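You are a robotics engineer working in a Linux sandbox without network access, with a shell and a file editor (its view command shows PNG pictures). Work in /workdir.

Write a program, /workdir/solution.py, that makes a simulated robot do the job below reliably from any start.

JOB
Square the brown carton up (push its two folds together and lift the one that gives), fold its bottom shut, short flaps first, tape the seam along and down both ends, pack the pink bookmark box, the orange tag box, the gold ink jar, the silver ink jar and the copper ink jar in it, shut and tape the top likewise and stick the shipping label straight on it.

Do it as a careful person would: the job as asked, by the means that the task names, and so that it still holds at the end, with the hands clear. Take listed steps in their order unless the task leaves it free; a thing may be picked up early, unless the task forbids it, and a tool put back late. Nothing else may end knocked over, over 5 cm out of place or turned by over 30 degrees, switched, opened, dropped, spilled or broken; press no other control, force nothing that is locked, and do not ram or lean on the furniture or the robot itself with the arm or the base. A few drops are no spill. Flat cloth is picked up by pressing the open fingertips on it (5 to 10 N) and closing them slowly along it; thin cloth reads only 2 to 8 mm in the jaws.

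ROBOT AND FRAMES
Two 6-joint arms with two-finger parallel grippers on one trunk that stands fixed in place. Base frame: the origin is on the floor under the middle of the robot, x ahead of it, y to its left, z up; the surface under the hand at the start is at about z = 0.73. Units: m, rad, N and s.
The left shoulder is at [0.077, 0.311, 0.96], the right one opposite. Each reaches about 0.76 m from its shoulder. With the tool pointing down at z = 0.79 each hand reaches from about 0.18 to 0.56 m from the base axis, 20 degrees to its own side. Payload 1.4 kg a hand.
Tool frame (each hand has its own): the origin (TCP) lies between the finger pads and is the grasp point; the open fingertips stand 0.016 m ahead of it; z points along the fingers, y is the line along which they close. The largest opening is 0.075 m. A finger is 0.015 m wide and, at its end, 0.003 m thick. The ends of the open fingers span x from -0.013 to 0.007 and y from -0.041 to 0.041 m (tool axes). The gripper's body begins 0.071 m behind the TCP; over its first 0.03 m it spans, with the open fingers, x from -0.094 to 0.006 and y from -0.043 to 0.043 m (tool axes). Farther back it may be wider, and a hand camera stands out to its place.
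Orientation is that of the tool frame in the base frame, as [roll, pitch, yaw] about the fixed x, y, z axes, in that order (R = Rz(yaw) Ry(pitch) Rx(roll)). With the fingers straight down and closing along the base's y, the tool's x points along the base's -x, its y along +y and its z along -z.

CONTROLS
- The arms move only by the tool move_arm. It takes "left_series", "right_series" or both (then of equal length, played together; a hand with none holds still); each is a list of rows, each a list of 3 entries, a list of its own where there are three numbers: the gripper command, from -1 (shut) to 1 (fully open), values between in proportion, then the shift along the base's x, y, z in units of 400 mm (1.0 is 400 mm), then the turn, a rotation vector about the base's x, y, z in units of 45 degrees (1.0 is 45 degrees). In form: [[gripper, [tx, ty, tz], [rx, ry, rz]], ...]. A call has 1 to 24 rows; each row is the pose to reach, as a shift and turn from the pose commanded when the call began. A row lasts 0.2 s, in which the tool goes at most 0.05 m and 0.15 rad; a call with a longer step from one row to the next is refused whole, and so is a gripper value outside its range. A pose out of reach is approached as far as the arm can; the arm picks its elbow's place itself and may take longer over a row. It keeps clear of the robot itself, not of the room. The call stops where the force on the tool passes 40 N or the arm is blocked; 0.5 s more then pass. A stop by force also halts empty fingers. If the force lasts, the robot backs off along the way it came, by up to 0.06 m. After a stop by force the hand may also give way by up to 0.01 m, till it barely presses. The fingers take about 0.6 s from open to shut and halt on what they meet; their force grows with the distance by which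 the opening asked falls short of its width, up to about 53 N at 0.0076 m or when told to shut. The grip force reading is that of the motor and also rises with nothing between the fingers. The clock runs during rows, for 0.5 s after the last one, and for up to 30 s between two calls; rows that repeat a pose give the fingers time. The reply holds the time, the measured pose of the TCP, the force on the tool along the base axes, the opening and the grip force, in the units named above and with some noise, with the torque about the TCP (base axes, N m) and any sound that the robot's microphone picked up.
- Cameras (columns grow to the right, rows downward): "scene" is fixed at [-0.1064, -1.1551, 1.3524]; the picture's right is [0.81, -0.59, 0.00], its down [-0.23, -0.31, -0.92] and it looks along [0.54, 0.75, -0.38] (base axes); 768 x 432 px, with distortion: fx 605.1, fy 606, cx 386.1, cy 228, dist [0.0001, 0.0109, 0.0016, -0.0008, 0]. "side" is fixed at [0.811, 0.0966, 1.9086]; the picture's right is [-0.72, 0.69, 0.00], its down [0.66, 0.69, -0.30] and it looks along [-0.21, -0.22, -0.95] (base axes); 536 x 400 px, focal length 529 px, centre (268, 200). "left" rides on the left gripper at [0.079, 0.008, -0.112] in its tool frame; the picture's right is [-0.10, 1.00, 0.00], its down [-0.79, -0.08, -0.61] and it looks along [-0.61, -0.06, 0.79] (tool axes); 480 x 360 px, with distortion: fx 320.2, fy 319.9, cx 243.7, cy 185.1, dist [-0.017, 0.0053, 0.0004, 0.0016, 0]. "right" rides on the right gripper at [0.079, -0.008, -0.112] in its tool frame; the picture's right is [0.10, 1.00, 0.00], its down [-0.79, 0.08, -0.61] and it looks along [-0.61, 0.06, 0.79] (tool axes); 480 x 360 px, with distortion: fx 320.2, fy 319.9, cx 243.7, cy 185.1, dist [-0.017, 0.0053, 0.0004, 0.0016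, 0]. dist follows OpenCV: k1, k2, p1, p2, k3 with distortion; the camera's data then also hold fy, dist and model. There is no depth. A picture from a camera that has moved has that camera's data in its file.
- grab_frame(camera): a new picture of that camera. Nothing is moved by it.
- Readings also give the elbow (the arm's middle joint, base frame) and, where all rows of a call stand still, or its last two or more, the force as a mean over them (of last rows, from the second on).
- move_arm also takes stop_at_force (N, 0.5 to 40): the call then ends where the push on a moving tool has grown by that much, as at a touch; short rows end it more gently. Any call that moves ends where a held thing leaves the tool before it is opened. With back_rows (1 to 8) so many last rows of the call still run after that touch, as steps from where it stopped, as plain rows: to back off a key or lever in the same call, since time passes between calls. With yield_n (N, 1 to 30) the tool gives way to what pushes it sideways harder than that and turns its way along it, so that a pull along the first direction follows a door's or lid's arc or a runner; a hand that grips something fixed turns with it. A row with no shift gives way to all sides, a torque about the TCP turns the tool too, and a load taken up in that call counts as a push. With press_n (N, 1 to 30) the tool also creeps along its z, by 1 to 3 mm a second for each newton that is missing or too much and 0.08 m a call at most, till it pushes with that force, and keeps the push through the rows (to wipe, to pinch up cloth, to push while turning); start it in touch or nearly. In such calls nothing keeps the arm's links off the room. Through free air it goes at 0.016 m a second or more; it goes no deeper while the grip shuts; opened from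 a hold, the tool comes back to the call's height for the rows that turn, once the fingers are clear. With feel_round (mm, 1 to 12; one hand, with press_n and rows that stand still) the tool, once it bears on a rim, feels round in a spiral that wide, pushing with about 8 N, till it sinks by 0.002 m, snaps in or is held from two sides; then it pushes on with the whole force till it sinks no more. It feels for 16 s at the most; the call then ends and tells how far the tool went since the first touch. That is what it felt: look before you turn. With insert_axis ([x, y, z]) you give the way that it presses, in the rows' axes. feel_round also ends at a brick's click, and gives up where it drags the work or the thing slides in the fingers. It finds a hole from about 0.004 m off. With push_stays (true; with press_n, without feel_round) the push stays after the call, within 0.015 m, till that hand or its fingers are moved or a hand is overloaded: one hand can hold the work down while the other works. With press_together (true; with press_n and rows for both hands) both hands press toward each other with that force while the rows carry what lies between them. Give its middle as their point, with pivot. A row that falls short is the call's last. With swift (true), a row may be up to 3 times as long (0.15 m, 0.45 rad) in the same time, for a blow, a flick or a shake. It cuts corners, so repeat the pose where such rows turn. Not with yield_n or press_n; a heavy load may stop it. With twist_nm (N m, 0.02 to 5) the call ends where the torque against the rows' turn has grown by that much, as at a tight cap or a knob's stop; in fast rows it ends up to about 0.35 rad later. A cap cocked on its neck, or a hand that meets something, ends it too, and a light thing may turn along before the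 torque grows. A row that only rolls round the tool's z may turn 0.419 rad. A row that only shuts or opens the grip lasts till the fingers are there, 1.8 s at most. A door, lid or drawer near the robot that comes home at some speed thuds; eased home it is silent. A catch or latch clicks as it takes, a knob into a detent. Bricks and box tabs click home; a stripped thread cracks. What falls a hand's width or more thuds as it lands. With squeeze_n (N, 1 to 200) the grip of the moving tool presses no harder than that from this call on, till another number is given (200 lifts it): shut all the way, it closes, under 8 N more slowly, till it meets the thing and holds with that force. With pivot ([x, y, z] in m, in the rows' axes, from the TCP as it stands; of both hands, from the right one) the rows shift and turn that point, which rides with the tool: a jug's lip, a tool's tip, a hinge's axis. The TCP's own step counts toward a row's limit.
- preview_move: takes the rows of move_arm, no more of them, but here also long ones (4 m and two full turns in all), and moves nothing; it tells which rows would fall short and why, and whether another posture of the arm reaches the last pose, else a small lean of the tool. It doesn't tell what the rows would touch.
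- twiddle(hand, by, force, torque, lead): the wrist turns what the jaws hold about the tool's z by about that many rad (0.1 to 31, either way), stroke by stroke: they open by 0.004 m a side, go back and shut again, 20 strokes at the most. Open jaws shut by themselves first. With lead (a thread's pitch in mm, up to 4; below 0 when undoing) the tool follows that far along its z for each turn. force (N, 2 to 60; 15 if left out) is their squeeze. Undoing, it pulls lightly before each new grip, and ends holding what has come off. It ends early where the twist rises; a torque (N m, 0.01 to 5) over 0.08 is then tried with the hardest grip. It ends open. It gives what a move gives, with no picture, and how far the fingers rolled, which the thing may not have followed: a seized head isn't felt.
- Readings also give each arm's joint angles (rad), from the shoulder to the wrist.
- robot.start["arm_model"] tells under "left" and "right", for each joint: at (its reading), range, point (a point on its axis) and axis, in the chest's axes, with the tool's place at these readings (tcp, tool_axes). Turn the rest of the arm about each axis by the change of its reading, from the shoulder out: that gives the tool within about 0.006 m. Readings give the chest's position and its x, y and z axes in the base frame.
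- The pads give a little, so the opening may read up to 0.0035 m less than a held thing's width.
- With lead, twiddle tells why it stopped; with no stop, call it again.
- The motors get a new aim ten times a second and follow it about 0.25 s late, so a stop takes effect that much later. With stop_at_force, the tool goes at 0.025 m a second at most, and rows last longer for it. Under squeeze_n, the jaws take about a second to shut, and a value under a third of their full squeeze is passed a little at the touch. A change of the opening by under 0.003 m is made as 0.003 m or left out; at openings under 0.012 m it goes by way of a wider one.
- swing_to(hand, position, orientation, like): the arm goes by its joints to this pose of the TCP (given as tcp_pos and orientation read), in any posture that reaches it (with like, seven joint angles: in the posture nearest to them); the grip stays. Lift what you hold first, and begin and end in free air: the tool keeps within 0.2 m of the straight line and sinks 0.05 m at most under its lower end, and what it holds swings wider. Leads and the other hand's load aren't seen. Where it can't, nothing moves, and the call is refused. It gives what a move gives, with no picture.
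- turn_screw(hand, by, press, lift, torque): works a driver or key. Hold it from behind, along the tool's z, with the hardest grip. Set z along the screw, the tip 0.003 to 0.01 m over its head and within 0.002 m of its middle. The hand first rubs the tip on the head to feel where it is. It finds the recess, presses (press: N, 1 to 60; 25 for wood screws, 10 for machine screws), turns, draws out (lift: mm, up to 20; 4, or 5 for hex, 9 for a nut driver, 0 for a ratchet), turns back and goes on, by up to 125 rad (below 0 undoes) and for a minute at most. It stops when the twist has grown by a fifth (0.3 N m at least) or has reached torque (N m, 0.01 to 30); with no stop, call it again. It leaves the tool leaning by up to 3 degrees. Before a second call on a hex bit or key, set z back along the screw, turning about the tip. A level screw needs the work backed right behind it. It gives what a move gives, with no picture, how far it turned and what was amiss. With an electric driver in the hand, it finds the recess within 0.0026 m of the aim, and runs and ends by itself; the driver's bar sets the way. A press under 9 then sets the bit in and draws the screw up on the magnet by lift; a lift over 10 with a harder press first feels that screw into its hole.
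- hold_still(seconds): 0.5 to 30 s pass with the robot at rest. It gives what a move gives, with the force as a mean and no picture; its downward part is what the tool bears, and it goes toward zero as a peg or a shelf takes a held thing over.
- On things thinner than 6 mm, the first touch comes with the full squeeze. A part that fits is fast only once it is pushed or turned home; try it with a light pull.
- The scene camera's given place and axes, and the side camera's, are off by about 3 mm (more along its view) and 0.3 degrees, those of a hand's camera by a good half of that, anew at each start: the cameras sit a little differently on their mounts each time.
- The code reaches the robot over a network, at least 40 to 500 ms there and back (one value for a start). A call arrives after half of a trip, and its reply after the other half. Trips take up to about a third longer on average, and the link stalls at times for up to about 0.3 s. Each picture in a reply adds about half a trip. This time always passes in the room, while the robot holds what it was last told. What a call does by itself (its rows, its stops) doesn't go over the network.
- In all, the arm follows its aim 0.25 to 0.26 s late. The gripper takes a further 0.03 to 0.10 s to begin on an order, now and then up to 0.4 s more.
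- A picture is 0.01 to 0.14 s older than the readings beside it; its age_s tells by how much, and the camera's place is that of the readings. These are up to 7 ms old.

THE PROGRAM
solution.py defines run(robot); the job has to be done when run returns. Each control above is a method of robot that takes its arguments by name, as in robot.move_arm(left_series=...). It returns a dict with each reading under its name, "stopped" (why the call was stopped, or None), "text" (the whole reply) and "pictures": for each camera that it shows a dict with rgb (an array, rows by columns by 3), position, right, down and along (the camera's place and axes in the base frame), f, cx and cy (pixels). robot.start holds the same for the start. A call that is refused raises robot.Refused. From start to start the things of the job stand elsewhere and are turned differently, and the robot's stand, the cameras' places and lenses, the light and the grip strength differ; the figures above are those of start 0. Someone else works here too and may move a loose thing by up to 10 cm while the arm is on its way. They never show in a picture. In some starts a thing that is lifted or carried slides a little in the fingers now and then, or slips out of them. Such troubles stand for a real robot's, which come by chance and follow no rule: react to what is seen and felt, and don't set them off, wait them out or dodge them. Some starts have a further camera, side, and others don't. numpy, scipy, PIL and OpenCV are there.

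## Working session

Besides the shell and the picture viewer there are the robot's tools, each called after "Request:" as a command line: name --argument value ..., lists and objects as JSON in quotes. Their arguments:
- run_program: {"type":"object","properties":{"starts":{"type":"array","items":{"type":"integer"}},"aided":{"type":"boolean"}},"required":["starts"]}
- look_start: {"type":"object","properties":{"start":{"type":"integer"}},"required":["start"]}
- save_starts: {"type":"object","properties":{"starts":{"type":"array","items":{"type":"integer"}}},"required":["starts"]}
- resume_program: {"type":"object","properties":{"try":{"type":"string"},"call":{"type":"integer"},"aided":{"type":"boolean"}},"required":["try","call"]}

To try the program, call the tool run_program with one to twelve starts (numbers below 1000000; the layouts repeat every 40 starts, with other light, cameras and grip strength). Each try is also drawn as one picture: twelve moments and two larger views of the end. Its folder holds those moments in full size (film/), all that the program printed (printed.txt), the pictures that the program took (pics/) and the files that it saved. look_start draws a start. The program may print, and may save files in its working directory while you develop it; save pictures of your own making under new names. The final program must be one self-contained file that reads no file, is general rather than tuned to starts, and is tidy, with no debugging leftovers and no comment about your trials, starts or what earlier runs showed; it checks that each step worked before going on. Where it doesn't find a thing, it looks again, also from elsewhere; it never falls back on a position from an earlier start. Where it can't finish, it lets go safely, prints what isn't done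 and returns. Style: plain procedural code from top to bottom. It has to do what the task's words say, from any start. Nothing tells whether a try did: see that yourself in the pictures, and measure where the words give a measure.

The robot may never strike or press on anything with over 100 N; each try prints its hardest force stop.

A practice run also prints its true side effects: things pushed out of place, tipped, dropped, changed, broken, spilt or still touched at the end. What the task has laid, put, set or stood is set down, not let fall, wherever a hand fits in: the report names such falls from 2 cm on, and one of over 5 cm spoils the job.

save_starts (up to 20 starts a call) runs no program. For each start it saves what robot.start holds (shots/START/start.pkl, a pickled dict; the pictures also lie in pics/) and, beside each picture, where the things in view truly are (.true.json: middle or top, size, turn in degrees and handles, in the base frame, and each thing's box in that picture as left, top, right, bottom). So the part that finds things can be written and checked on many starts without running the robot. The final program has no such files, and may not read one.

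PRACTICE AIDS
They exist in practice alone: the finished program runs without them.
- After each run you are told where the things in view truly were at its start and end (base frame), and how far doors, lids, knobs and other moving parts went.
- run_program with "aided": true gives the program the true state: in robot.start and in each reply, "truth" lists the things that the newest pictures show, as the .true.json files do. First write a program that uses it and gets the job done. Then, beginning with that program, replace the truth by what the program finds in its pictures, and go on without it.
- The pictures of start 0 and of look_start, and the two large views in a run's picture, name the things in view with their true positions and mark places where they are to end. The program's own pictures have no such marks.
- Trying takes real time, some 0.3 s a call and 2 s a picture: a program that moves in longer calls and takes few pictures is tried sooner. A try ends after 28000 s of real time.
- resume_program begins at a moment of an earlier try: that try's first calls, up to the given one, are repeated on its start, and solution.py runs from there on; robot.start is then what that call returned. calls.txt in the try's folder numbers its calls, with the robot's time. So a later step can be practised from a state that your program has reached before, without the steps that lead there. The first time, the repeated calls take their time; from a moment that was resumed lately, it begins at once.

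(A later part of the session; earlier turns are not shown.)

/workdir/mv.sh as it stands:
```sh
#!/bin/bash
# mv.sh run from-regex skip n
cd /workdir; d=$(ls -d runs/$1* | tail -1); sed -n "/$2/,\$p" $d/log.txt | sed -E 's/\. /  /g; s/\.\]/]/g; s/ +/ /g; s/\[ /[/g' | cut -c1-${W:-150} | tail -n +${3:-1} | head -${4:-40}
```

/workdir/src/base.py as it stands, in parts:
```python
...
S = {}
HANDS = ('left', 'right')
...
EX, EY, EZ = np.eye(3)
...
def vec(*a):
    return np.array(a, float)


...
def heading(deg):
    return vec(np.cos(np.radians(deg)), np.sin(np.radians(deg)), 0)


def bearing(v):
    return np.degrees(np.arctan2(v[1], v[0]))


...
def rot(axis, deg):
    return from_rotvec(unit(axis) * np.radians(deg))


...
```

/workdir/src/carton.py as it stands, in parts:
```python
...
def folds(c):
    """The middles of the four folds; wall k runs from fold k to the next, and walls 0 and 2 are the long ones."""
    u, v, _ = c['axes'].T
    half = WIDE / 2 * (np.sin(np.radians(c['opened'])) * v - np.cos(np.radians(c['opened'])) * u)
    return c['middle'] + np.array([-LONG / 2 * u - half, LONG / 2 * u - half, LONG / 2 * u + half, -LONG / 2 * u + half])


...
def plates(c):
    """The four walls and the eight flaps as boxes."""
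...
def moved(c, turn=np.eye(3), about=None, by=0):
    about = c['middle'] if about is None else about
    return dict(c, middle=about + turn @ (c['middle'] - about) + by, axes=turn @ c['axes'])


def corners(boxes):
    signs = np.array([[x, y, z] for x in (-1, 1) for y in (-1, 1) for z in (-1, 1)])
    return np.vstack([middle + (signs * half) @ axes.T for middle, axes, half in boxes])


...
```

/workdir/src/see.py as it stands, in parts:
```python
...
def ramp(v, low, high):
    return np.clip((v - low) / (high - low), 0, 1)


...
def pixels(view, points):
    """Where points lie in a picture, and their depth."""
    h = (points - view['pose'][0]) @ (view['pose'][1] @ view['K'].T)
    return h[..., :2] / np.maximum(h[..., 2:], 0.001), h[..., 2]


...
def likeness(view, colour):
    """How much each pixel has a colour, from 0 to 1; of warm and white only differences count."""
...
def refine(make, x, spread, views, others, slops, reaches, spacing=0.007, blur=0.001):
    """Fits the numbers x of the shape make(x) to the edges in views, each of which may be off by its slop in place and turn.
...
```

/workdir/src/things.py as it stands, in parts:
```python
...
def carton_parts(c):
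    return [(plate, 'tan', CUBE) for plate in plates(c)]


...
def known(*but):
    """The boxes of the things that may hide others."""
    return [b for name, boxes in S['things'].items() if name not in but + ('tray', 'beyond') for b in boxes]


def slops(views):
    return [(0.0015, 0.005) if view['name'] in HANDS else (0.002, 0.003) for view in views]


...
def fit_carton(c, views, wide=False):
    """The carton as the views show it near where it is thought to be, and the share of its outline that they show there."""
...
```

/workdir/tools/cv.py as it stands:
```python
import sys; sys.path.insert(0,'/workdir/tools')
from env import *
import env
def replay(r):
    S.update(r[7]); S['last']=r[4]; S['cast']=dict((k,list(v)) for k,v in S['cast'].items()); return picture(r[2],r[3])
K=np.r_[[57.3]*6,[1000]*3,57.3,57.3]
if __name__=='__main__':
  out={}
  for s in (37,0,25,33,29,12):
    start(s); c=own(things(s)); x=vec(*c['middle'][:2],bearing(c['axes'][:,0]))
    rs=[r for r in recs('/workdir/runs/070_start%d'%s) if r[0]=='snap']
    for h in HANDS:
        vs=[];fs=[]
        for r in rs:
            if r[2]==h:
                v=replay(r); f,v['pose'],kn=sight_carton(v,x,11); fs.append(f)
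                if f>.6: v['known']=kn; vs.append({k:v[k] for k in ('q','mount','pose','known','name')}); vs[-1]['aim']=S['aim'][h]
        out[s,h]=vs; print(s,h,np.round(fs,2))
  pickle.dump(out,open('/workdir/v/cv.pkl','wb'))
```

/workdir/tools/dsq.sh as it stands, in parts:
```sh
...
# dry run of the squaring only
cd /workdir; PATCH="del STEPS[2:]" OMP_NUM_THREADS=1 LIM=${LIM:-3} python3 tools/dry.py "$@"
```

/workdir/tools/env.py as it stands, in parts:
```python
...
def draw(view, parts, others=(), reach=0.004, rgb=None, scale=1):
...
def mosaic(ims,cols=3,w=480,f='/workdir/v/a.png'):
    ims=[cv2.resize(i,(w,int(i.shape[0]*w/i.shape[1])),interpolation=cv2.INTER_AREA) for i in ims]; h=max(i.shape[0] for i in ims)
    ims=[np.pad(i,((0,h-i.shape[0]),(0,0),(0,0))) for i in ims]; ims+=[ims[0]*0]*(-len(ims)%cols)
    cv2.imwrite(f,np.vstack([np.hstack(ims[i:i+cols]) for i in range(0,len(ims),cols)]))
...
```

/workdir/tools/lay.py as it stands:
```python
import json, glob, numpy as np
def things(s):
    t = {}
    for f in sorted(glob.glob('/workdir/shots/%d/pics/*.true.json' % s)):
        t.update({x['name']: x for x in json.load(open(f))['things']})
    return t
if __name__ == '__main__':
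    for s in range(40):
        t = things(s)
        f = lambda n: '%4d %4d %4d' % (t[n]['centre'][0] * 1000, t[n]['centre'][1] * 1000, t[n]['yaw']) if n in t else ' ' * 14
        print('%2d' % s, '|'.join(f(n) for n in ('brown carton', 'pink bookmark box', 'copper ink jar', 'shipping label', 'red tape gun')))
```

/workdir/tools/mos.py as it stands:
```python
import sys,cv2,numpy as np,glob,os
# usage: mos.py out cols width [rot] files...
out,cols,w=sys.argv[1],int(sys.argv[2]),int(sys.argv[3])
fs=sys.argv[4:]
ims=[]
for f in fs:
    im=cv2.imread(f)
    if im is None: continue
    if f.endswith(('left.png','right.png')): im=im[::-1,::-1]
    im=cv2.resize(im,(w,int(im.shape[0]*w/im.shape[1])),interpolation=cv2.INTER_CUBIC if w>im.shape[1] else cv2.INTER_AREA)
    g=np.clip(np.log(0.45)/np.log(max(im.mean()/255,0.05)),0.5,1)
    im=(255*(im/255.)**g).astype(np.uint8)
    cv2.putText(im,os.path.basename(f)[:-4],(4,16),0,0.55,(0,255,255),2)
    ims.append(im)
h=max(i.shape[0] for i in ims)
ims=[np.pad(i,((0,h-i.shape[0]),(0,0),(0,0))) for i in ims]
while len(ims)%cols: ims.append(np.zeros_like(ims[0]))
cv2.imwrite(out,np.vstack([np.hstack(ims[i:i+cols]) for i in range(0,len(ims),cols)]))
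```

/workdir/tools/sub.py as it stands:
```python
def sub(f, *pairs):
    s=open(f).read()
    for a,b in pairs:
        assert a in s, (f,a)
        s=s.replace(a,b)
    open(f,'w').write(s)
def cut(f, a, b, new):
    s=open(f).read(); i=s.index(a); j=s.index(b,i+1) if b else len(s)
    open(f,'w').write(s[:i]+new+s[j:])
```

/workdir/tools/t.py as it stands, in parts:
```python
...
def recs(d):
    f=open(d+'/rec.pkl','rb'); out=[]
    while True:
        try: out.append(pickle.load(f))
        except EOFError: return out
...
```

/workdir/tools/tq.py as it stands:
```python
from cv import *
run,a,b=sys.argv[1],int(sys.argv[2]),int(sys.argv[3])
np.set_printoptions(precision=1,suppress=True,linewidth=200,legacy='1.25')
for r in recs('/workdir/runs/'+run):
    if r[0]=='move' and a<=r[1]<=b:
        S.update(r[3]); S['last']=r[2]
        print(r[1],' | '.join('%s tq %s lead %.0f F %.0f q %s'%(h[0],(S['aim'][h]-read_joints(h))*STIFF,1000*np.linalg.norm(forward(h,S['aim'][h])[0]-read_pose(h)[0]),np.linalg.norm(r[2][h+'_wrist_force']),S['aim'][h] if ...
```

```bash
cd /workdir && W=125 ./mv.sh 089_start111 'MARK shut' 1 140 | grep -vE '^travel|^ #[0-9]+ r.*w21' | head -75
```

```text
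MARK shut 302
 #303 r [492 -580 904] e [63 59 106] F [-4 4 -1] w50.4/0 
 #304 r [427 -641 799] e [-2 -1 1] F [-3 6 -0] w50.4/0 
 #305 r [430 -638 799] e [1 1 1] F [-3 6 -0] w50.4/0 
 fit gun [0.468 -0.5671 44.819 ] found 0.88 doubt 1.7 [('right', 1169)] ERR 4 -9 -0
 #307 r [430 -640 759] e [1 1 1] F [-0 2 1] w50.4/0 
 #308 r [430 -640 744] e [1 1 1] F [-2 0 2] w50.4/0 
 #309 r [430 -642 744] e [1 -1 1] F [-0 0 1] w50.4/0 
 off 4 level 0 sunk -0 miss [0 1 -10] F [12 1 -3]
 ! heard: rip
 off 19 level 0 sunk 1 miss [-1 1 -13] F [4 -2 -6]
 ! heard: rip
 off 34 level 0 sunk 2 miss [-2 0 -9] F [2 -3 -6]
 off 41 level 0 sunk -1 miss [1 4 -6] F [8 1 -3]
 off 46 level 0 sunk -1 miss [1 1 -7] F [1 -2 -7]
 off 50 level 0 sunk -1 miss [1 1 -6] F [-2 -1 -7]
 off 54 level 0 sunk -1 miss [1 1 -5] F [-1 -2 -7]
 off 59 level 0 sunk -0 miss [0 1 -2] F [-2 -2 -6]
 off 64 level 0 sunk 2 miss [-2 -0 -2] F [-2 -2 -6]
 off 68 level 0 sunk 22 miss [-22 -4 3] F [-4 -1 -6]
 ! heard: snap, rip
 off 10 level 0 sunk 5 miss [-16 -3 -5] F [5 1 4]
 off 16 level 2 sunk 4 miss [-11 -4 -4] F [3 1 7]
 off 35 level 2 sunk 2 miss [4 -3 -2] F [3 -0 6]
 ! heard: rip
 off 70 level 2 sunk 2 miss [12 -2 -2] F [3 1 4]
 ! heard: rip
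 off 113 level 2 sunk 2 miss [11 -3 -2] F [3 2 4]
 #332 l [415 -119 931] e [1 1 -9] F [1 0 -2] w50.8/0 
bear left cost 2.6
 #333 l [498 -76 958] e [27 43 9] F [-8 2 -1] w0.0/35 
 #334 l [474 -121 948] e [3 -2 -2] F [-7 2 0] w0.0/34 
 #335 l [469 -119 933] e [-2 -0 -17] F [7 -3 -0] w0.0/34 
 #336 l [467 -119 920] e [-4 -0 1] F [2 1 4] w0.0/35 
 #337 l [466 -119 920] e [-5 -0 5] F [0 1 2] w0.0/34 stopped in row 9 (left hand): the arm was blocked (hand on something o
MARK steady 338
 ! heard: rip
 off 30 level 0 sunk 0 miss [10 -4 -0] F [2 1 3]
 ! heard: rip
 off 60 level 0 sunk -1 miss [13 -5 1] F [1 2 3]
 ! heard: rip
 off 85 level 0 sunk -1 miss [15 0 1] F [1 0 1]
 off 94 level 0 sunk -2 miss [9 8 2] F [0 0 -1]
 off 98 level 0 sunk -2 miss [9 8 2] F [1 -1 -4]
 off 103 level 0 sunk -2 miss [11 6 2] F [2 -1 -4]
 off 108 level 0 sunk -2 miss [13 4 2] F [2 -2 -5]
 off 112 level 0 sunk -2 miss [14 5 2] F [2 -2 -6]
 off 116 level 0 sunk -2 miss [12 6 2] F [2 -3 -4]
 off 121 level 0 sunk -1 miss [11 7 1] F [2 -2 -5]
 off 126 level 0 sunk 3 miss [9 7 -3] F [3 -2 -6]
 off 130 level 0 sunk 4 miss [9 7 -4] F [2 -3 -6]
 off 134 level 0 sunk 2 miss [9 7 -2] F [2 -3 -7]
 off 139 level 0 sunk 2 miss [10 8 -2] F [2 -2 -6]
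 off 144 level 0 sunk 2 miss [9 8 -2] F [3 -2 -7]
 off 148 level 0 sunk 1 miss [9 9 -1] F [2 -2 -5]
TROUBLE 354 the tape gun did not come round the carton's edge
 ! heard: snap
 ! right hand out of reach, approached as far as the arm can: row 3 (row 3: the arm can't take that pose from this posture; s
STEP shutting and taping the bottom 357 768.5
aim left 0.0 [0.26 -0.79 -0.56] 0.44
 #358 l [392 -3 1075] e [10 -33 46] F [4 -1 2] w0.0/35 
 #359 l [381 32 1023] e [-1 2 -5] F [2 -1 1] w0.0/34 
 see #361 0 ['sc', 'le'] found 0.64 [466 -187 857] yaw -43 open 89 [92 120 92 92 1 -1 -0 -0] ERR [1 -7 1] rot [-0 -0 -0] open
 #362 l [382 360 984] e [-2 3 -6] F [2 0 1] w0.0/35 
aim left 0.0 [0.26 -0.79 -0.56] 0.44
 #363 l [377 30 1021] e [-4 -3 -8] F [-2 1 -1] w0.0/35 
 see #365 0 ['sc', 'le'] found 0.68 [466 -187 857] yaw -43 open 89 [92 120 92 92 2 -1 -0 0] ERR [2 -7 1] rot [-0 -0 -0] open 
 #366 l [384 360 984] e [-1 3 -6] F [3 1 1] w0.0/35 
 #367 l [409 -138 984] e [-5 1 -6] F [-3 5 -1] w74.9/0 
 #368 l [417 -138 992] e [3 0 2] F [-3 4 -2] w74.9/0 
 #369 l [415 -138 989] e [0 0 -0] F [-2 4 -2] w74.9/0 
 #370 l [415 -134 958] e [1 -1 3] F [0 -2 2] w74.9/0 
 press 0.045 [2 0 3]
 #371 l [410 -127 934] e [-3 5 -6] F [1 -1 2] w74.9/0 
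 press 0.03 [-7 1 -6]
```

```bash
cd /workdir && cat src/see.py; cat tools/ov.py
```

```text
# ---------------------------------------------------------------- pictures

# A colour's direction from the table's hue (red over green, green over blue), its tolerance, and the strengths between which it sets in.
HUES = {'tan': (52, 38, 0.25, 0.65), 'card': (60, 50, 0.1, 0.45), 'pink': (-38, 18, 0.05, 0.18), 'orange': (50, 16, 0.17, 0.35),
        'gold': (73, 8, 0.15, 0.4), 'copper': (42, 11, 0.17, 0.4), 'green': (165, 28, 0.08, 0.2), 'red': (-5, 22, 0.1, 0.3), 'tape': (60, 14, 0.2, 0.4)}
CUBE = np.array([[x, y, z] for x in (-1, 1) for y in (-1, 1) for z in (-1, 1)], float)
DRUM = np.array([heading(a) + z * EZ for a in range(0, 360, 15) for z in (-1, 1)])


def ramp(v, low, high):
    return np.clip((v - low) / (high - low), 0, 1)


def nudged(at, by):
    return at[0] + by[:3], from_rotvec(by[3:6]) @ at[1]


def picture(name, shot=None):
    """A camera's view: where it stood, its lens, brightness and hues without the lens's distortion, and what the arms hide."""
    shot = shot or grab(name)
    K = np.array([[shot['f'], 0, shot['cx'] - 0.5], [0, shot.get('fy', shot['f']), shot['cy'] - 0.5], [0, 0, 1]])
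    rgba = cv2.undistort(np.dstack([shot['rgb'], np.ones(shot['rgb'].shape[:2])]).astype(np.float32), K, np.array(shot.get('dist', np.zeros(5)), float))
    sharp, soft = [cv2.GaussianBlur(rgba[..., :3], (0, 0), blur) + 10 for blur in (0.6, 1.0)]
    view = dict(name=name, K=K, look=np.dstack([sharp.mean(2), 3 * (soft[..., 0] - soft[..., 1]), 2 * (soft[..., 1] - soft[..., 2])]),
                hues=np.log(soft[..., :2] / soft[..., 1:]), glare=ramp(soft[..., 0], 240, 258), free=(rgba[..., 3] > 0.99).astype(np.uint8), arms=np.zeros((0, 4)), likeness={})
    view['pose'] = vec(*shot['position']), Rotation.from_matrix(np.array([shot[k] for k in ('right', 'down', 'along')]).T).as_matrix()
    if name in HANDS:
        p, R = read_pose(name)
        view.update(q=read_joints(name), mount=(R.T @ (view['pose'][0] - p), R.T @ view['pose'][1]))
        view['pose'] = within(pose(name), view['mount'])
        fingers = hand_shape(name, width(name))[:64, :3]
        for side in (0, 1):
            ends = np.vstack([fingers[side::2], fingers[side::2] * vec(1, 0, 1) + (side - 0.5) * width(name) * EY])
            cv2.fillConvexPoly(view['free'], cv2.convexHull(pixels(dict(view, pose=view['mount']), ends)[0].astype(np.int32)), 0)
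        view['free'][int(K[1, 2] + 0.32 * K[1, 1]):] = 0
    else:
        view['pose'] = nudged(view['pose'], S['nudge'].get(name, np.zeros(6)))
    view['free'] = cv2.erode(view['free'], np.ones((11, 11), np.uint8), borderValue=0)
    for hand in HANDS:
        middles, radii, _ = arm_balls(hand, read_joints(hand), hand_shape(hand, width(hand)))
        upper = middles[-1] + np.linspace(0.25, 1, 4)[:, None] * (shoulder(hand) - middles[-1])
        balls = np.vstack([np.c_[middles, np.maximum(radii, 0.012) + 0.004], np.c_[upper, np.full(4, 0.05)]])
        view['arms'] = np.vstack([view['arms'], balls[-14 - len(S['held'][hand]):-14] if hand == name else balls])
    return view


def pixels(view, points):
    """Where points lie in a picture, and their depth."""
    h = (points - view['pose'][0]) @ (view['pose'][1] @ view['K'].T)
    return h[..., :2] / np.maximum(h[..., 2:], 0.001), h[..., 2]


def sample(image, uv):
    return cv2.remap(image, uv.reshape(-1, uv.shape[-2], 2).astype(np.float32), None, cv2.INTER_LINEAR).reshape(uv.shape[:-1] + image.shape[2:])


def likeness(view, colour):
    """How much each pixel has a colour, from 0 to 1; of warm and white only differences count."""
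    if colour not in view['likeness']:
        *cast, tan = np.median(S['cast'].get(view['name'], [(-0.04, 0.07, 0.22)]), 0)
        (a, b), light = np.moveaxis(view['hues'] - cast, 2, 0), view['look'][..., 0]
        if colour == 'warm':
            like = np.minimum(a + b, 0.5) / 0.12
        elif colour == 'white':
            like = np.log(light) / 0.4 - np.maximum(np.hypot(a, b) - 0.15, 0) / 0.1
        elif colour == 'silver':
            like = ramp(0.5 * a + b, 0.08, -0.08) * ramp(np.abs(a - 0.4 * b), 0.16, 0.09)
        else:
            direction, tolerance, weak, strong = HUES[colour]
            strength = (a + b) / tan if colour in ('tan', 'card') else np.hypot(a, b)
            like = ramp(strength, weak, strong) * ramp(np.abs(wrap(np.degrees(np.arctan2(b, a)) - direction)), 1.8 * tolerance, tolerance) * ramp(light, 18, 30)
        view['likeness'][colour] = like.astype(np.float32)
    return view['likeness'][colour]


def crossings(origin, points, boxes):
    """For rays from an origin through points, the share of the way at which each enters each box, or infinity."""
    middle, axes, half = [np.array(part) for part in zip(*boxes)]
    start, way = np.einsum('bi,bij->bj', origin - middle, axes), np.einsum('ni,bij->nbj', points - origin, axes) + 1e-12
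    near, far = ((-np.sign(way) * half - start) / way).max(-1), ((np.sign(way) * half - start) / way).min(-1)
    return np.where((near < far) & (near > 0), near, np.inf)


def in_sight(view, points, boxes):
    origin, (uv, depth) = view['pose'][0], pixels(view, points)
    rays, balls = points - origin, view['arms'][:, :3] - origin
    length = np.linalg.norm(rays, axis=1)
    along = np.clip(rays @ balls.T / length[:, None], 0, length[:, None])
    hidden = ((balls ** 2).sum(1) - 2 * along * (rays @ balls.T) / length[:, None] + along ** 2 < view['arms'][:, 3] ** 2).any(1)
    if len(boxes):
        hidden |= crossings(origin, points, boxes).min(1) < 1
    return (depth > 0.03) & (sample(view['free'], uv[None])[0] > 0) & ~hidden


def balance(view, parts):
    """Notes the hue that the table has round the flat carton in this camera, and how much warmer the carton is."""
    line = contour(view, parts, [], 0.005)
    if len(line['points']) > 30:
        table, card = [np.median(sample(view['hues'], pixels(view, line['points'][None] + side * line['out'])[0])[0], 0) for side in (0.025, -0.015)]
        S['cast'].setdefault(view['name'], []).append(np.r_[table, np.clip((card - table).sum(), 0.12, 0.3)])


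# ---------------------------------------------------------------- fitting shapes to pictures

def vertices(parts):
    """A part is a box, its colour, and CUBE or DRUM for its form."""
    return [middle + (form * half) @ axes.T for (middle, axes, half), _, form in parts]


def contour(view, parts, others, spacing):
    """Points on the outlines of parts, each between two vertices, with the direction out of the outline.
    Where others is a list of boxes, only the points that the view shows."""
    origin, rows, first, every = view['pose'][0], [np.zeros((0, 4))], 0, vertices(parts)
    for i, ends in enumerate(every):
        uv, depth = pixels(view, ends)
        if depth.min() > 0.02:
            a = cv2.convexHull(uv.astype(np.float32), returnPoints=False)[:, 0]
            b = np.roll(a, -1)
            lengths = np.linalg.norm(ends[b] - ends[a], axis=1)
            gone = np.arange(spacing / 2, lengths.sum(), spacing)
            j = np.searchsorted(lengths.cumsum(), gone)
            rows.append(np.c_[first + a[j], first + b[j], 1 - (lengths.cumsum()[j] - gone) / lengths[j], np.full(len(j), i)])
        first += len(ends)
    rows, every = np.vstack(rows), np.vstack(every)
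    (a, b, part), share = rows[:, [0, 1, 3]].T.astype(int), rows[:, 2:3]
    points = every[a] + (every[b] - every[a]) * share
    out = np.cross(every[b] - every[a], points - origin)
    out /= np.linalg.norm(out, axis=1, keepdims=True) + 1e-12
    line = dict(a=a, b=b, share=share, points=points, out=out, colour=np.array([p[1] for p in parts])[part])
    if not len(points):
        return dict(line, backed=np.zeros(0, bool))
    hits = crossings(origin, points + 0.003 * out, [p[0] for p in parts])
    hits[np.arange(len(part)), part] = np.inf
    hits[(np.array([p[1] for p in parts]) != line['colour'][:, None]) & (hits > 0.98)] = np.inf
    behind = (hits.min(1) - 1) * np.linalg.norm(points - origin, axis=1)
    keep = (behind > 0.012) & (others is None or in_sight(view, points, others))
    return {key: value[keep] for key, value in dict(line, backed=np.isfinite(behind)).items()}


def colours(view, line, uv):
    """How much pixels have the colour of the outline's point that they belong to; the points run along the first axis."""
    found = np.zeros(uv.shape[:-1], np.float32)
    for colour in set(line['colour']):
        found[line['colour'] == colour] = sample(likeness(view, colour), uv[line['colour'] == colour])
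    return found


def edges(view, line, reach):
    """The likeliest edge within a reach of each point of an outline: how far out it lies, how sure it is, and a pixel's size there."""
    pixel = pixels(view, line['points'])[1] / view['K'][0, 0]
    count = int(max(reach / np.median(pixel), 1.5) * 2)
    offsets = np.arange(-count - 6, count + 7) / 2
    uv = pixels(view, line['points'][:, None] + (pixel[:, None] * offsets)[..., None] * line['out'][:, None])[0]
    look, own, free = sample(view['look'], uv), np.clip(colours(view, line, uv), 0, 1), sample(view['free'], uv)
    drop, lit = look[:, 4:-8] - look[:, 8:-4], np.isin(line['colour'], ('card', 'white'))[:, None]
    change = np.where(lit, np.maximum(drop @ vec(1, 0.4, 0.6), 0), np.linalg.norm(drop, axis=-1))
    maybe = np.maximum(own, sample(view['glare'], uv))
    inner, outer = np.maximum(maybe[:, :-12], maybe[:, 2:-10]), np.minimum(own[:, 12:], own[:, 10:-2])
    sure = change / (change + 0.1 * np.maximum(look[:, :-12, 0], look[:, 12:, 0]) + 3) * (0.15 + 0.85 * inner) * (1 - np.where(line['backed'][:, None], 0.4, 0.75 * outer * ~lit)) * free[:, 6:-6]
    sure[:, 1:-1] *= (change[:, 1:-1] >= change[:, 2:]) & (change[:, 1:-1] >= change[:, :-2])
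    j = 1 + (sure * np.exp(-0.5 * (offsets[6:-6] * 2 / count) ** 2))[:, 1:-1].argmax(1)
    i = np.arange(len(j))
    before, peak, after = change[i, j - 1], change[i, j], change[i, j + 1]
    fine = np.clip((after - before) / (4 * peak - 2 * before - 2 * after + 1e-9), -0.5, 0.5)
    return (offsets[j + 6] + fine / 2) * pixel, sure[i, j], pixel


def cover(view, parts, move, margin):
    """How well an outline parts its colour from the rest, for each of many ways in which move shifts its points."""
    line = contour(view, parts, None, 1.5 * margin)
    line = {key: value[~line['backed']] for key, value in line.items()}
    if not len(line['points']):
        return 0
    inner, outer = [pixels(view, move(line['points'] + side * margin * line['out']).swapaxes(0, 1))[0] for side in (-1, 1)]
    return ((np.clip(colours(view, line, inner) - colours(view, line, outer), -0.5, 1) - 0.2) * sample(view['free'], inner) * sample(view['free'], outer)).sum(0)


def search(make, views, others, middle, extent, step, yaws, count=1):
    """Of the free places within an extent of a middle and these turns, those few at which make(x, y, yaw) covers its colours best."""
    shifts = np.array([[x, y, 0] for x in np.arange(-extent[0], extent[0], step) for y in np.arange(-extent[1], extent[1], step)])
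    scores, peaks = np.zeros((len(yaws), len(shifts))), []
    for view in views:
        for i, yaw in enumerate(yaws):
            scores[i] += cover(view, make(vec(*middle[:2], yaw)), lambda points: points + shifts[:, None], step)
    if len(others):
        scores[:, gaps(make(vec(*middle[:2], 0))[0][0][0] + shifts, others) < 0.01] = -np.inf
    for _ in range(count):
        i, j = np.unravel_index(scores.argmax(), scores.shape)
        peaks.append(vec(*(middle[:2] + shifts[j, :2]), yaws[i]))
        scores[np.ix_(np.abs(wrap(np.asarray(yaws) - yaws[i])) < 25, np.linalg.norm(shifts - shifts[j], axis=1) < 3 * step)] = -np.inf
    return peaks


def refine(make, x, spread, views, others, slops, reaches, spacing=0.007, blur=0.001):
    """Fits the numbers x of the shape make(x) to the edges in views, each of which may be off by its slop in place and turn.
    Edges may seem to lie out by blur pixels. Gives x, the share of the outline that was found,
    and for all numbers (x, then six a view, then its blur) their changes and what is known of them."""
    n, prior = len(x), np.concatenate([spread] + [np.repeat(slop, 3) for slop in slops] + [np.full(len(views), blur)])
    change = np.zeros(len(prior))
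    for reach in reaches:
        parts = make(x + change[:n])
        slopes = np.stack([np.vstack(vertices(make(x + change[:n] + 0.01 * d))) - np.vstack(vertices(parts)) for d in np.diag(spread)] or [np.vstack(vertices(parts))], -1)[..., :n] / 0.01
        rows, found = [np.zeros((0, len(prior) + 3))], []
        for i, view in enumerate(views):
            view = dict(view, pose=nudged(view['pose'], change[n + 6 * i:n + 6 * i + 6]))
            line = contour(view, parts, others, spacing)
            if len(line['points']) > 3:
                miss, sure, pixel = edges(view, line, reach)
                J = np.zeros((len(miss), len(prior)))
                J[:, :n] = np.einsum('ni,nij->nj', line['out'], slopes[line['a']] + (slopes[line['b']] - slopes[line['a']]) * line['share'][..., None])
                J[:, n + 6 * i:n + 6 * i + 6] = -np.c_[line['out'], np.cross(line['points'] - view['pose'][0], line['out'])] * np.repeat(slops[i], 3)
                J[:, i - len(views)], miss = blur * pixel, miss - change[i - len(views)] * pixel
                rows.append(np.c_[J, miss, sure ** 2, np.hypot(pixel, 0.0007)])
                found += list(((sure > 0.25) & (np.abs(miss) < 2 * pixel + 0.001))[~line['backed']])
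        rows, step = np.vstack(rows), np.zeros(len(prior))
        J, (miss, sure, size) = rows[:, :-3], rows[:, -3:].T
        for tolerance in (1, 0.5, 0.3, 0.25):
            weight = sure / size ** 2 / (1 + ((miss - J @ step) / np.maximum(tolerance * reach, size)) ** 2) ** 2
            information = J.T * weight @ J + np.eye(len(prior))
            step = np.linalg.solve(information, J.T @ (weight * miss) - change / prior)
        change += step * prior
    return x + change[:n], np.sum(found) / (len(found) + 8), change, information / np.outer(prior, prior)
"""ov.py RUN n... : the carton as fitted after snap n (and truth with t), drawn on the snaps"""
import os
from cv import *
run=sys.argv[1]; ns=[int(a) for a in sys.argv[2:] if a.isdigit()]
rs=list(recs('/workdir/runs/'+run)); ims=[]
for i,r in enumerate(rs):
    if r[0]=='snap' and r[1] in ns:
        v=replay(r); nxt=next((q for q in rs[i+1:] if q[0]=='move'),None); c=nxt[3]['carton'] if nxt else S['carton']
        parts=carton_parts(c); im=draw(v,parts,known('carton'),scale=3)
        uv=pixels(v,corners(plates(c)))[0]*3; lo=np.maximum(uv.min(0)-90,0).astype(int); hi=(uv.max(0)+90).astype(int)
        im=im[lo[1]:hi[1],lo[0]:hi[0]].copy(); cv2.putText(im,'%d %s'%(r[1],r[2]),(5,25),0,.8,(255,255,255),2); ims.append(im)
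mosaic(ims,int(os.environ.get('C',3)),int(os.environ.get('W',420)))
```

```bash
cd /workdir && cat tools/cv.py | head -60; cd tools; C=2 W=560 python3 ov.py 089_start111 128 129 130 131 ; cd ..; ls v/ | tail -3; ls runs/089_start111 runs/089_start111/film | head -40
```

```text
import sys; sys.path.insert(0,'/workdir/tools')
from env import *
import env
def replay(r):
    S.update(r[7]); S['last']=r[4]; S['cast']=dict((k,list(v)) for k,v in S['cast'].items()); return picture(r[2],r[3])
K=np.r_[[57.3]*6,[1000]*3,57.3,57.3]
if __name__=='__main__':
  out={}
  for s in (37,0,25,33,29,12):
    start(s); c=own(things(s)); x=vec(*c['middle'][:2],bearing(c['axes'][:,0]))
    rs=[r for r in recs('/workdir/runs/070_start%d'%s) if r[0]=='snap']
    for h in HANDS:
        vs=[];fs=[]
        for r in rs:
            if r[2]==h:
                v=replay(r); f,v['pose'],kn=sight_carton(v,x,11); fs.append(f)
                if f>.6: v['known']=kn; vs.append({k:v[k] for k in ('q','mount','pose','known','name')}); vs[-1]['aim']=S['aim'][h]
        out[s,h]=vs; print(s,h,np.round(fs,2))
  pickle.dump(out,open('/workdir/v/cv.pkl','wb'))
side1.png
side2.png
side3.png
runs/089_start111:
calls.txt
film
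film.png
log.txt
pics
printed.txt
rec.pkl
solution.py

runs/089_start111/film:
00_0s.png
01_55s.png
02_109s.png
03_170s.png
04_238s.png
05_341s.png
06_487s.png
07_559s.png
08_641s.png
09_661s.png
10_777s.png
11_842s.png
```

```bash
cd /workdir && grep -n "def mosaic" -A12 tools/env.py; ls -t v | head -2
```

```text
32:def mosaic(ims,cols=3,w=480,f='/workdir/v/a.png'):
33-    ims=[cv2.resize(i,(w,int(i.shape[0]*w/i.shape[1])),interpolation=cv2.INTER_AREA) for i in ims]; h=max(i.shape[0] for i in ims)
34-    ims=[np.pad(i,((0,h-i.shape[0]),(0,0),(0,0))) for i in ims]; ims+=[ims[0]*0]*(-len(ims)%cols)
35-    cv2.imwrite(f,np.vstack([np.hstack(ims[i:i+cols]) for i in range(0,len(ims),cols)]))
36-def quiet(*a): pass
37-def own(t):
38-    global log
39-    S.pop('own',None); keep=S.get('last'); S['last']={'truth':list(t.values())}; l=log; log=quiet; c=truth_carton(t); log=l; S['last']=keep; return c
a.png
scene.png
```

View /workdir/v/a.png

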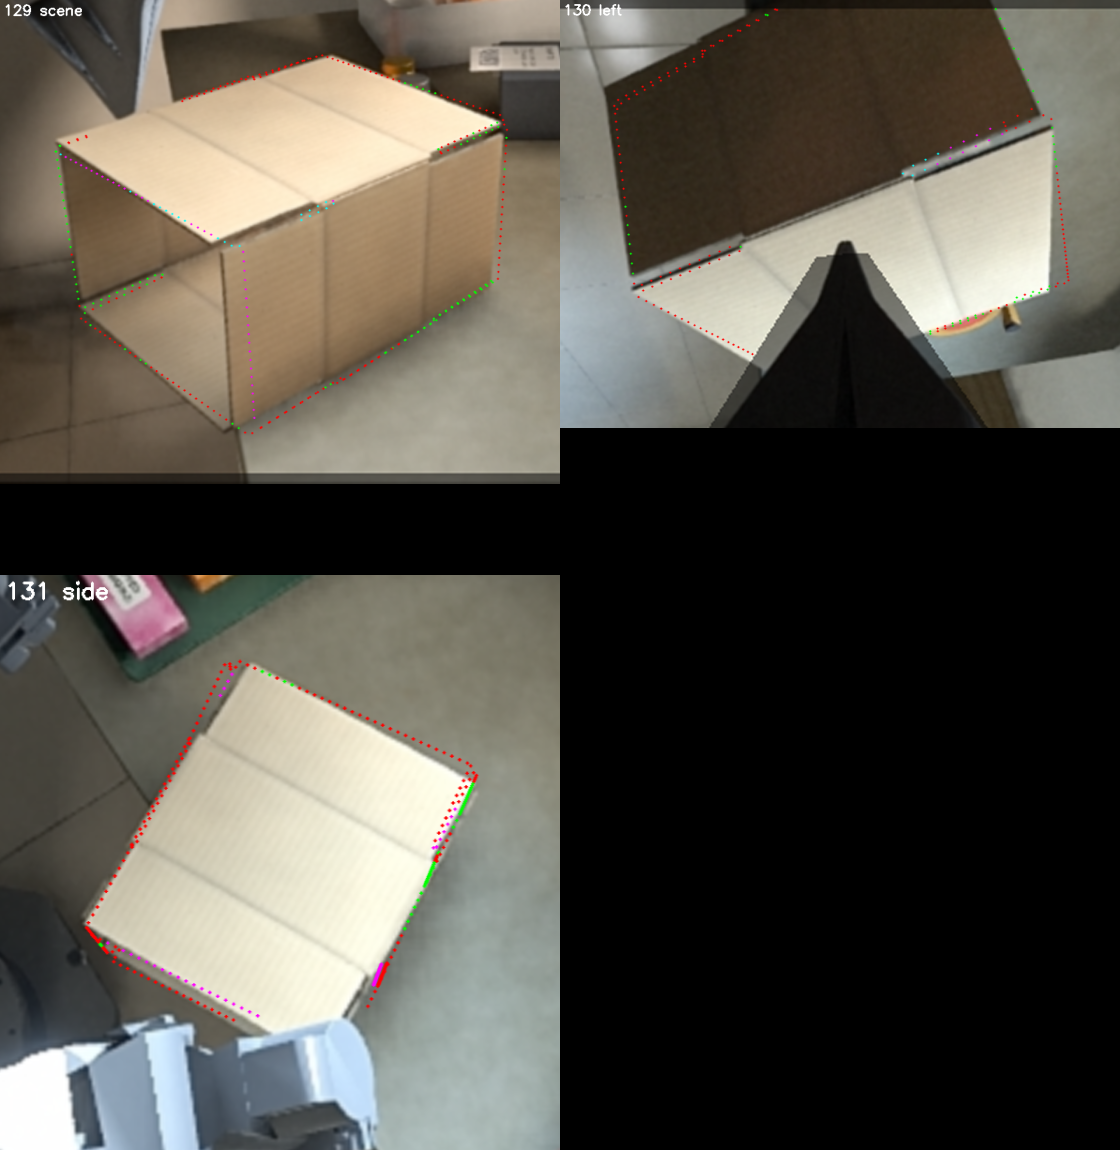

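```bash
cd /workdir/tools && sed -n 1,31p env.py && cat > fc.py <<'E'
"""fc.py RUN n... : fit the carton on these snaps together, draw"""
import os
from cv import *
run=sys.argv[1]; ns=[int(a) for a in sys.argv[2:] if a.isdigit()]
rs=[r for r in recs('/workdir/runs/'+run) if r[0]=='snap' and r[1] in ns]
vs=[replay(r) for r in rs]
c,f=fit_carton(S['carton'],vs); c,f=fit_carton(c,vs); print(f, S['cast'].keys(), {k:np.median(v,0).round(2) for k,v in S['cast'].items()})
ims=[]
for r,v in zip(rs,vs):
    c1,f1=fit_carton(c,[v]); print(v['name'],round(f1,2))
    im=draw(v,carton_parts(c1),known('carton'),scale=3)
    uv=pixels(v,corners(plates(c)))[0]*3; lo=np.maximum(uv.min(0)-90,0).astype(int); hi=(uv.max(0)+90).astype(int)
    ims.append(im[lo[1]:hi[1],lo[0]:hi[0]].copy())
    like=cv2.resize((np.clip(likeness(v,'tan'),0,1)*255).astype(np.uint8),None,fx=3,fy=3); g=cv2.resize((v['glare']*255).astype(np.uint8),None,fx=3,fy=3)
    ims.append(np.dstack([like,like,np.maximum(like,g)])[lo[1]:hi[1],lo[0]:hi[0]].copy())
mosaic(ims,int(os.environ.get('C',4)),int(os.environ.get('W',350)))
E
python3 fc.py 089_start111 129 130 131 134
```

```text
exec(open('/workdir/tools/t.py').read())
for f in ('carton', 'see', 'things', 'survey', 'turn', 'flaps', 'gun', 'pack', 'label'):
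    try: exec(open('/workdir/src/%s.py' % f).read())
    except FileNotFoundError: pass
exec(open('/workdir/exp/common.py').read())
log = print
S['fault']={h:np.zeros(11) for h in HANDS}; S['grip']={h:-1 for h in HANDS}; S['held']={h:np.zeros((0,4)) for h in HANDS}; S['things']={}
def scene(dx, dy):
    S['things'] = {}; things37()
    for k in S['things']: S['things'][k] = [(m + vec(dx, dy if k != 'board' else dy, 0), a, h) for m, a, h in S['things'][k]]
def truth():
    t = S['last'].get('truth') or []
    t = t['things'] if isinstance(t, dict) else t
    return {x['name']: x for x in t}
from lay import things
import time
def start(s):
    st=pickle.load(open('/workdir/shots/%d/start.pkl'%s,'rb'))
    class R: pass
    R.start=st; S.clear(); begin(R); return st
def draw(view, parts, others=(), reach=0.004, rgb=None, scale=1):
    L=view['look']; g=L[...,0]+(L[...,2]/2-L[...,1]/3)/3; im=np.dstack([g-L[...,2]/2,g,g+L[...,1]/3])-10
    im=(255*(np.clip(im,0,255)/255)**.8).astype(np.uint8); im[view['free']==0]//=2
    im=cv2.resize(im,None,fx=scale,fy=scale,interpolation=cv2.INTER_CUBIC)
    if len(parts):
        line=contour(view,parts,others,0.007)
        if len(line['points'])>3:
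            miss,sure,pixel=edges(view,line,reach)
            for uv,s,m,p,b in zip(pixels(view,line['points'])[0],sure,miss,pixel,line['backed']):
                cv2.circle(im,tuple(((uv+.5)*scale*16-8).astype(int).tolist()),20,((0,255,0) if not b else (255,255,0)) if s>.25 and abs(m)<2*p+.001 else ((0,0,255) if not b else (255,0,255)),-1,16,4)
    return im
0.47277556440903057 dict_keys(['scene', 'side', 'right', 'left']) {'scene': array([0.11, 0.22, 0.12], dtype=float32), 'side': array([0.02, 0.15, 0.12], dtype=float32), 'right': array([0.03, 0.16, 0.12], dtype=float32), 'left': array([0.  , 0.1 , 0.12], dtype=float32)}
scene 0.45
left 0.67
side 0.41
right 0.3
```

View /workdir/v/a.png

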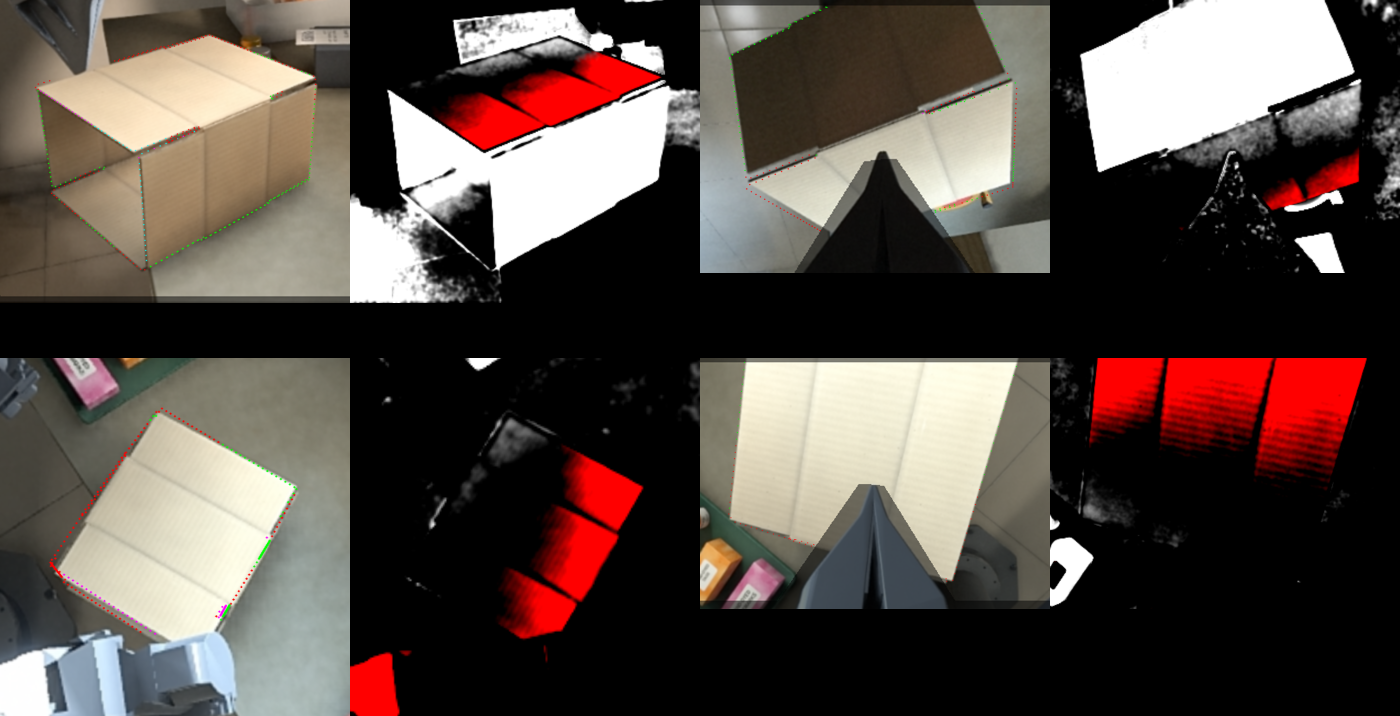

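```bash
cd /workdir/tools && nproc && cat > fa.py <<'E'
"""fa.py : found scores of right and wrong carton fits over recorded runs"""
import os, glob
os.environ['OMP_NUM_THREADS']='1'
from cv import *
from multiprocessing import Pool
cv2.setNumThreads(1)
def one(d):
    global log
    log=quiet
    rs=list(recs(d)); out=[]; rng=np.random.default_rng(0); k=0
    for i,r in enumerate(rs):
        if r[0]=='snap' and r[2]=='scene' and 'carton' in r[7] and 'edge' in r[7]:
            k+=1
            group=[r]+([rs[i+1]] if i+1<len(rs) and rs[i+1][0]=='snap' and rs[i+1][2] in HANDS else [])
            nxt=next((q for q in rs[i+1:] if q[0]=='move'),None)
            if nxt is None or (k%2 and nxt[3]['carton']['opened']>20): continue
            vs=[replay(q) for q in group]; c0=nxt[3]['carton']
            if c0['opened']<5:
                x=vec(*c0['middle'][:2],bearing(c0['axes'][:,0]))
                f=lambda x: refine(flat_parts,x,vec(.02,.02,5),vs,known('carton'),slops(vs),(.015,.008,.004,.003))[:2]
                x1,f1=f(x); x2,f2=f(x+heading(rng.uniform(0,360))*.045)
                out.append(('flat',d[-8:],r[1],f1,f2 if np.linalg.norm((x2-x1)[:2])>.012 else 0))
            else:
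                c1,f1=fit_carton(c0,vs); c2,f2=fit_carton(moved(c0,rot(EZ,rng.uniform(-15,15)),by=heading(rng.uniform(0,360))*.05),vs)
                out.append(('open',d[-8:],r[1],f1,f2 if np.linalg.norm(folds(c2)-folds(c1),axis=1).max()>.015 else 0))
    return out
ds=[d for d in sorted(glob.glob('/workdir/runs/08[0129]_start*'))]
with Pool(int(os.cpu_count())) as p: rows=sum(p.map(one,ds),[])
for kind in ('flat','open'):
    a=np.array([r[3:] for r in rows if r[0]==kind]); w=a[a[:,1]>0,1]
    print(kind,len(a),'right',np.percentile(a[:,0],[0,3,10,25,50,90]).round(2),'wrong',len(w),np.percentile(w,[50,75,90,97,100]).round(2))
    print('  low',[(r[1],r[2],round(r[3],2)) for r in sorted((r for r in rows if r[0]==kind),key=lambda r:r[3])[:6]])
    print('  high wrong',[(r[1],r[2],round(r[3],2),round(r[4],2)) for r in sorted((r for r in rows if r[0]==kind),key=lambda r:-r[4])[:4]])
E
time python3 fa.py
cd /workdir && cat > /tmp/e.py <<'E'
exec(open('tools/sub.py').read())
sub('src/see.py',
("""    sure = change / (change""","""    inner = np.maximum(inner, 0.8 * ramp(look[:, :-12, 0] / look[:, 12:, 0], 1.1, 1.3) * np.isin(line['colour'], ('card', 'tan'))[:, None])
    sure = change / (change"""))
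E
python3 /tmp/e.py; cd tools; python3 fa.py
```

```text
2
flat 83 right [0.46 0.66 0.72 0.84 0.92 0.96] wrong 69 [0.31 0.4  0.47 0.54 0.81]
  low [('start111', 158, np.float64(0.46)), ('start111', 122, np.float64(0.6)), ('start111', 57, np.float64(0.66)), ('start111', 57, np.float64(0.67)), ('start111', 71, np.float64(0.68)), ('start111', 102, np.float64(0.68))]
  high wrong [('start130', 123, np.float64(0.91), np.float64(0.81)), ('start123', 119, np.float64(0.81), np.float64(0.67)), ('start128', 57, np.float64(0.95), np.float64(0.54)), ('_start88', 55, np.float64(0.95), np.float64(0.53))]
open 71 right [0.08 0.16 0.59 0.69 0.79 0.87] wrong 54 [0.18 0.26 0.37 0.52 0.73]
  low [('_start43', 276, np.float64(0.08)), ('start123', 102, np.float64(0.1)), ('start111', 149, np.float64(0.12)), ('start111', 111, np.float64(0.52)), ('start141', 274, np.float64(0.55)), ('start111', 140, np.float64(0.57))]
  high wrong [('start106', 198, np.float64(0.76), np.float64(0.73)), ('_start71', 121, np.float64(0.85), np.float64(0.61)), ('_start57', 125, np.float64(0.85), np.float64(0.45)), ('start128', 365, np.float64(0.81), np.float64(0.41))]
flat 83 right [0.   0.   0.   0.   0.9  0.96] wrong 32 [0.3  0.39 0.43 0.47 0.67]
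  low [('_start43', 51, np.float64(0.0)), ('_start43', 55, np.float64(0.0)), ('_start57', 51, np.float64(0.0)), ('_start57', 57, np.float64(0.0)), ('_start66', 54, np.float64(0.0)), ('_start66', 66, np.float64(0.0))]
  high wrong [('start123', 119, np.float64(0.81), np.float64(0.67)), ('_start48', 54, np.float64(0.97), np.float64(0.46)), ('start123', 116, np.float64(0.8), np.float64(0.45)), ('start106', 73, np.float64(0.95), np.float64(0.43))]
open 71 right [0.   0.   0.   0.   0.   0.86] wrong 21 [0.19 0.3  0.32 0.48 0.73]
  low [('_start43', 87, np.float64(0.0)), ('_start43', 102, np.float64(0.0)), ('_start57', 90, np.float64(0.0)), ('_start57', 257, np.float64(0.0)), ('_start66', 121, np.float64(0.0)), ('_start66', 268, np.float64(0.0))]
  high wrong [('start106', 198, np.float64(0.76), np.float64(0.73)), ('_start43', 130, np.float64(0.84), np.float64(0.32)), ('start128', 392, np.float64(0.81), np.float64(0.32)), ('_start66', 226, np.float64(0.89), np.float64(0.32))]
real	0m16.799s
user	0m28.229s
sys	0m0.779s
<string>:161: RuntimeWarning: divide by zero encountered in divide
<string>:161: RuntimeWarning: invalid value encountered in divide
<string>:161: RuntimeWarning: divide by zero encountered in divide
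<string>:161: RuntimeWarning: invalid value encountered in divide
```

```bash
cd /workdir && sed -i 's|ramp(look\[:, :-12, 0\] / look\[:, 12:, 0\], 1.1, 1.3)|ramp(look[:, :-12, 0] / (look[:, 12:, 0] + 1), 1.1, 1.3)|' src/see.py && cd tools && sed -i 's/round(r\[3\],2)/float(round(r[3],2))/g; s/round(r\[4\],2)/float(round(r[4],2))/g' fa.py && python3 fa.py; python3 fc.py 089_start111 129 130 131 134
```

```text
flat 83 right [0.46 0.8  0.9  0.92 0.93 0.97] wrong 70 [0.33 0.45 0.56 0.64 0.81]
  low [('start111', 158, 0.46), ('start130', 76, 0.73), ('start123', 116, 0.8), ('start123', 119, 0.81), ('start141', 103, 0.82), ('start141', 120, 0.82)]
  high wrong [('start130', 123, 0.91, 0.81), ('start123', 119, 0.81, 0.67), ('start130', 59, 0.95, 0.65), ('_start71', 57, 0.92, 0.59)]
open 71 right [0.07 0.16 0.6  0.7  0.8  0.87] wrong 59 [0.19 0.27 0.36 0.49 0.73]
  low [('_start43', 276, 0.07), ('start123', 102, 0.1), ('start111', 149, 0.12), ('start141', 274, 0.53), ('start141', 362, 0.58), ('start141', 306, 0.6)]
  high wrong [('start106', 198, 0.76, 0.73), ('_start71', 121, 0.87, 0.6), ('_start88', 119, 0.76, 0.45), ('_start57', 125, 0.86, 0.45)]
0.7911646586345381 dict_keys(['scene', 'side', 'right', 'left']) {'scene': array([0.11, 0.22, 0.12], dtype=float32), 'side': array([0.02, 0.15, 0.12], dtype=float32), 'right': array([0.03, 0.16, 0.12], dtype=float32), 'left': array([0.  , 0.1 , 0.12], dtype=float32)}
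scene 0.6
left 0.85
side 0.92
right 0.86
```

```bash
cd /workdir && cd tools && python3 tq.py 089_start111 338 354 right 2>&1 | cut -c1-170; cd ..; grep -E '^(33[89]|34[0-9]|35[0-5])\b' runs/089_start111/calls.txt | head -3 | cut -c1-100; python3 tools/mos.py v/a.png 2 700 runs/089_start111/film/09_661s.png runs/089_start111/film/10_777s.png
```

```text
338 r tq [ 0.8 -0.2  2.3  0.5 -0.1  0.2] lead 24 F 1 q  
339 r tq [ 2.4 -0.8  3.7  0.5 -0.4  0.4] lead 31 F 4 q  
340 r tq [ 3.1 -0.3  3.4  0.4 -0.4  0.8] lead 30 F 4 q  
341 r tq [ 3.5  1.8  1.9  0.1 -0.5  1. ] lead 25 F 1 q  
342 r tq [ 3.8  1.2  0.6 -0.2 -1.   0.6] lead 7 F 1 q  
343 r tq [ 3.5  1.3 -1.2 -0.1 -0.9  0.8] lead 8 F 4 q  
344 r tq [ 3.6  1.5 -3.   0.  -0.9  1. ] lead 13 F 4 q  
345 r tq [ 3.4  1.6 -3.4  0.1 -0.8  1. ] lead 13 F 6 q  
346 r tq [ 3.9  1.6 -3.4  0.2 -0.8  1. ] lead 13 F 6 q  
347 r tq [ 3.6  2.  -3.5  0.2 -0.9  1. ] lead 11 F 6 q  
348 r tq [ 3.7  2.  -3.7  0.3 -0.9  1. ] lead 11 F 6 q  
349 r tq [ 3.7  1.7 -3.9  0.3 -1.   0.9] lead 12 F 7 q  
350 r tq [ 3.6  2.  -4.5  0.3 -1.   0.9] lead 13 F 7 q  
351 r tq [ 3.6  2.2 -4.2  0.3 -1.   0.9] lead 12 F 7 q  
352 r tq [ 3.6  2.  -4.3  0.4 -1.   1. ] lead 12 F 7 q  
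353 r tq [ 3.3  2.2 -4.5  0.4 -0.9  1. ] lead 12 F 8 q  
354 r tq [ 3.4  2.  -4.4  0.4 -1.   1. ] lead 12 F 6 q [ 1.3 -0.3  2.2 -0.  -0.8 -0.5] 
338 736.9 s hold_still
339 739.1 s move_arm
340 741.3 s move_arm
```

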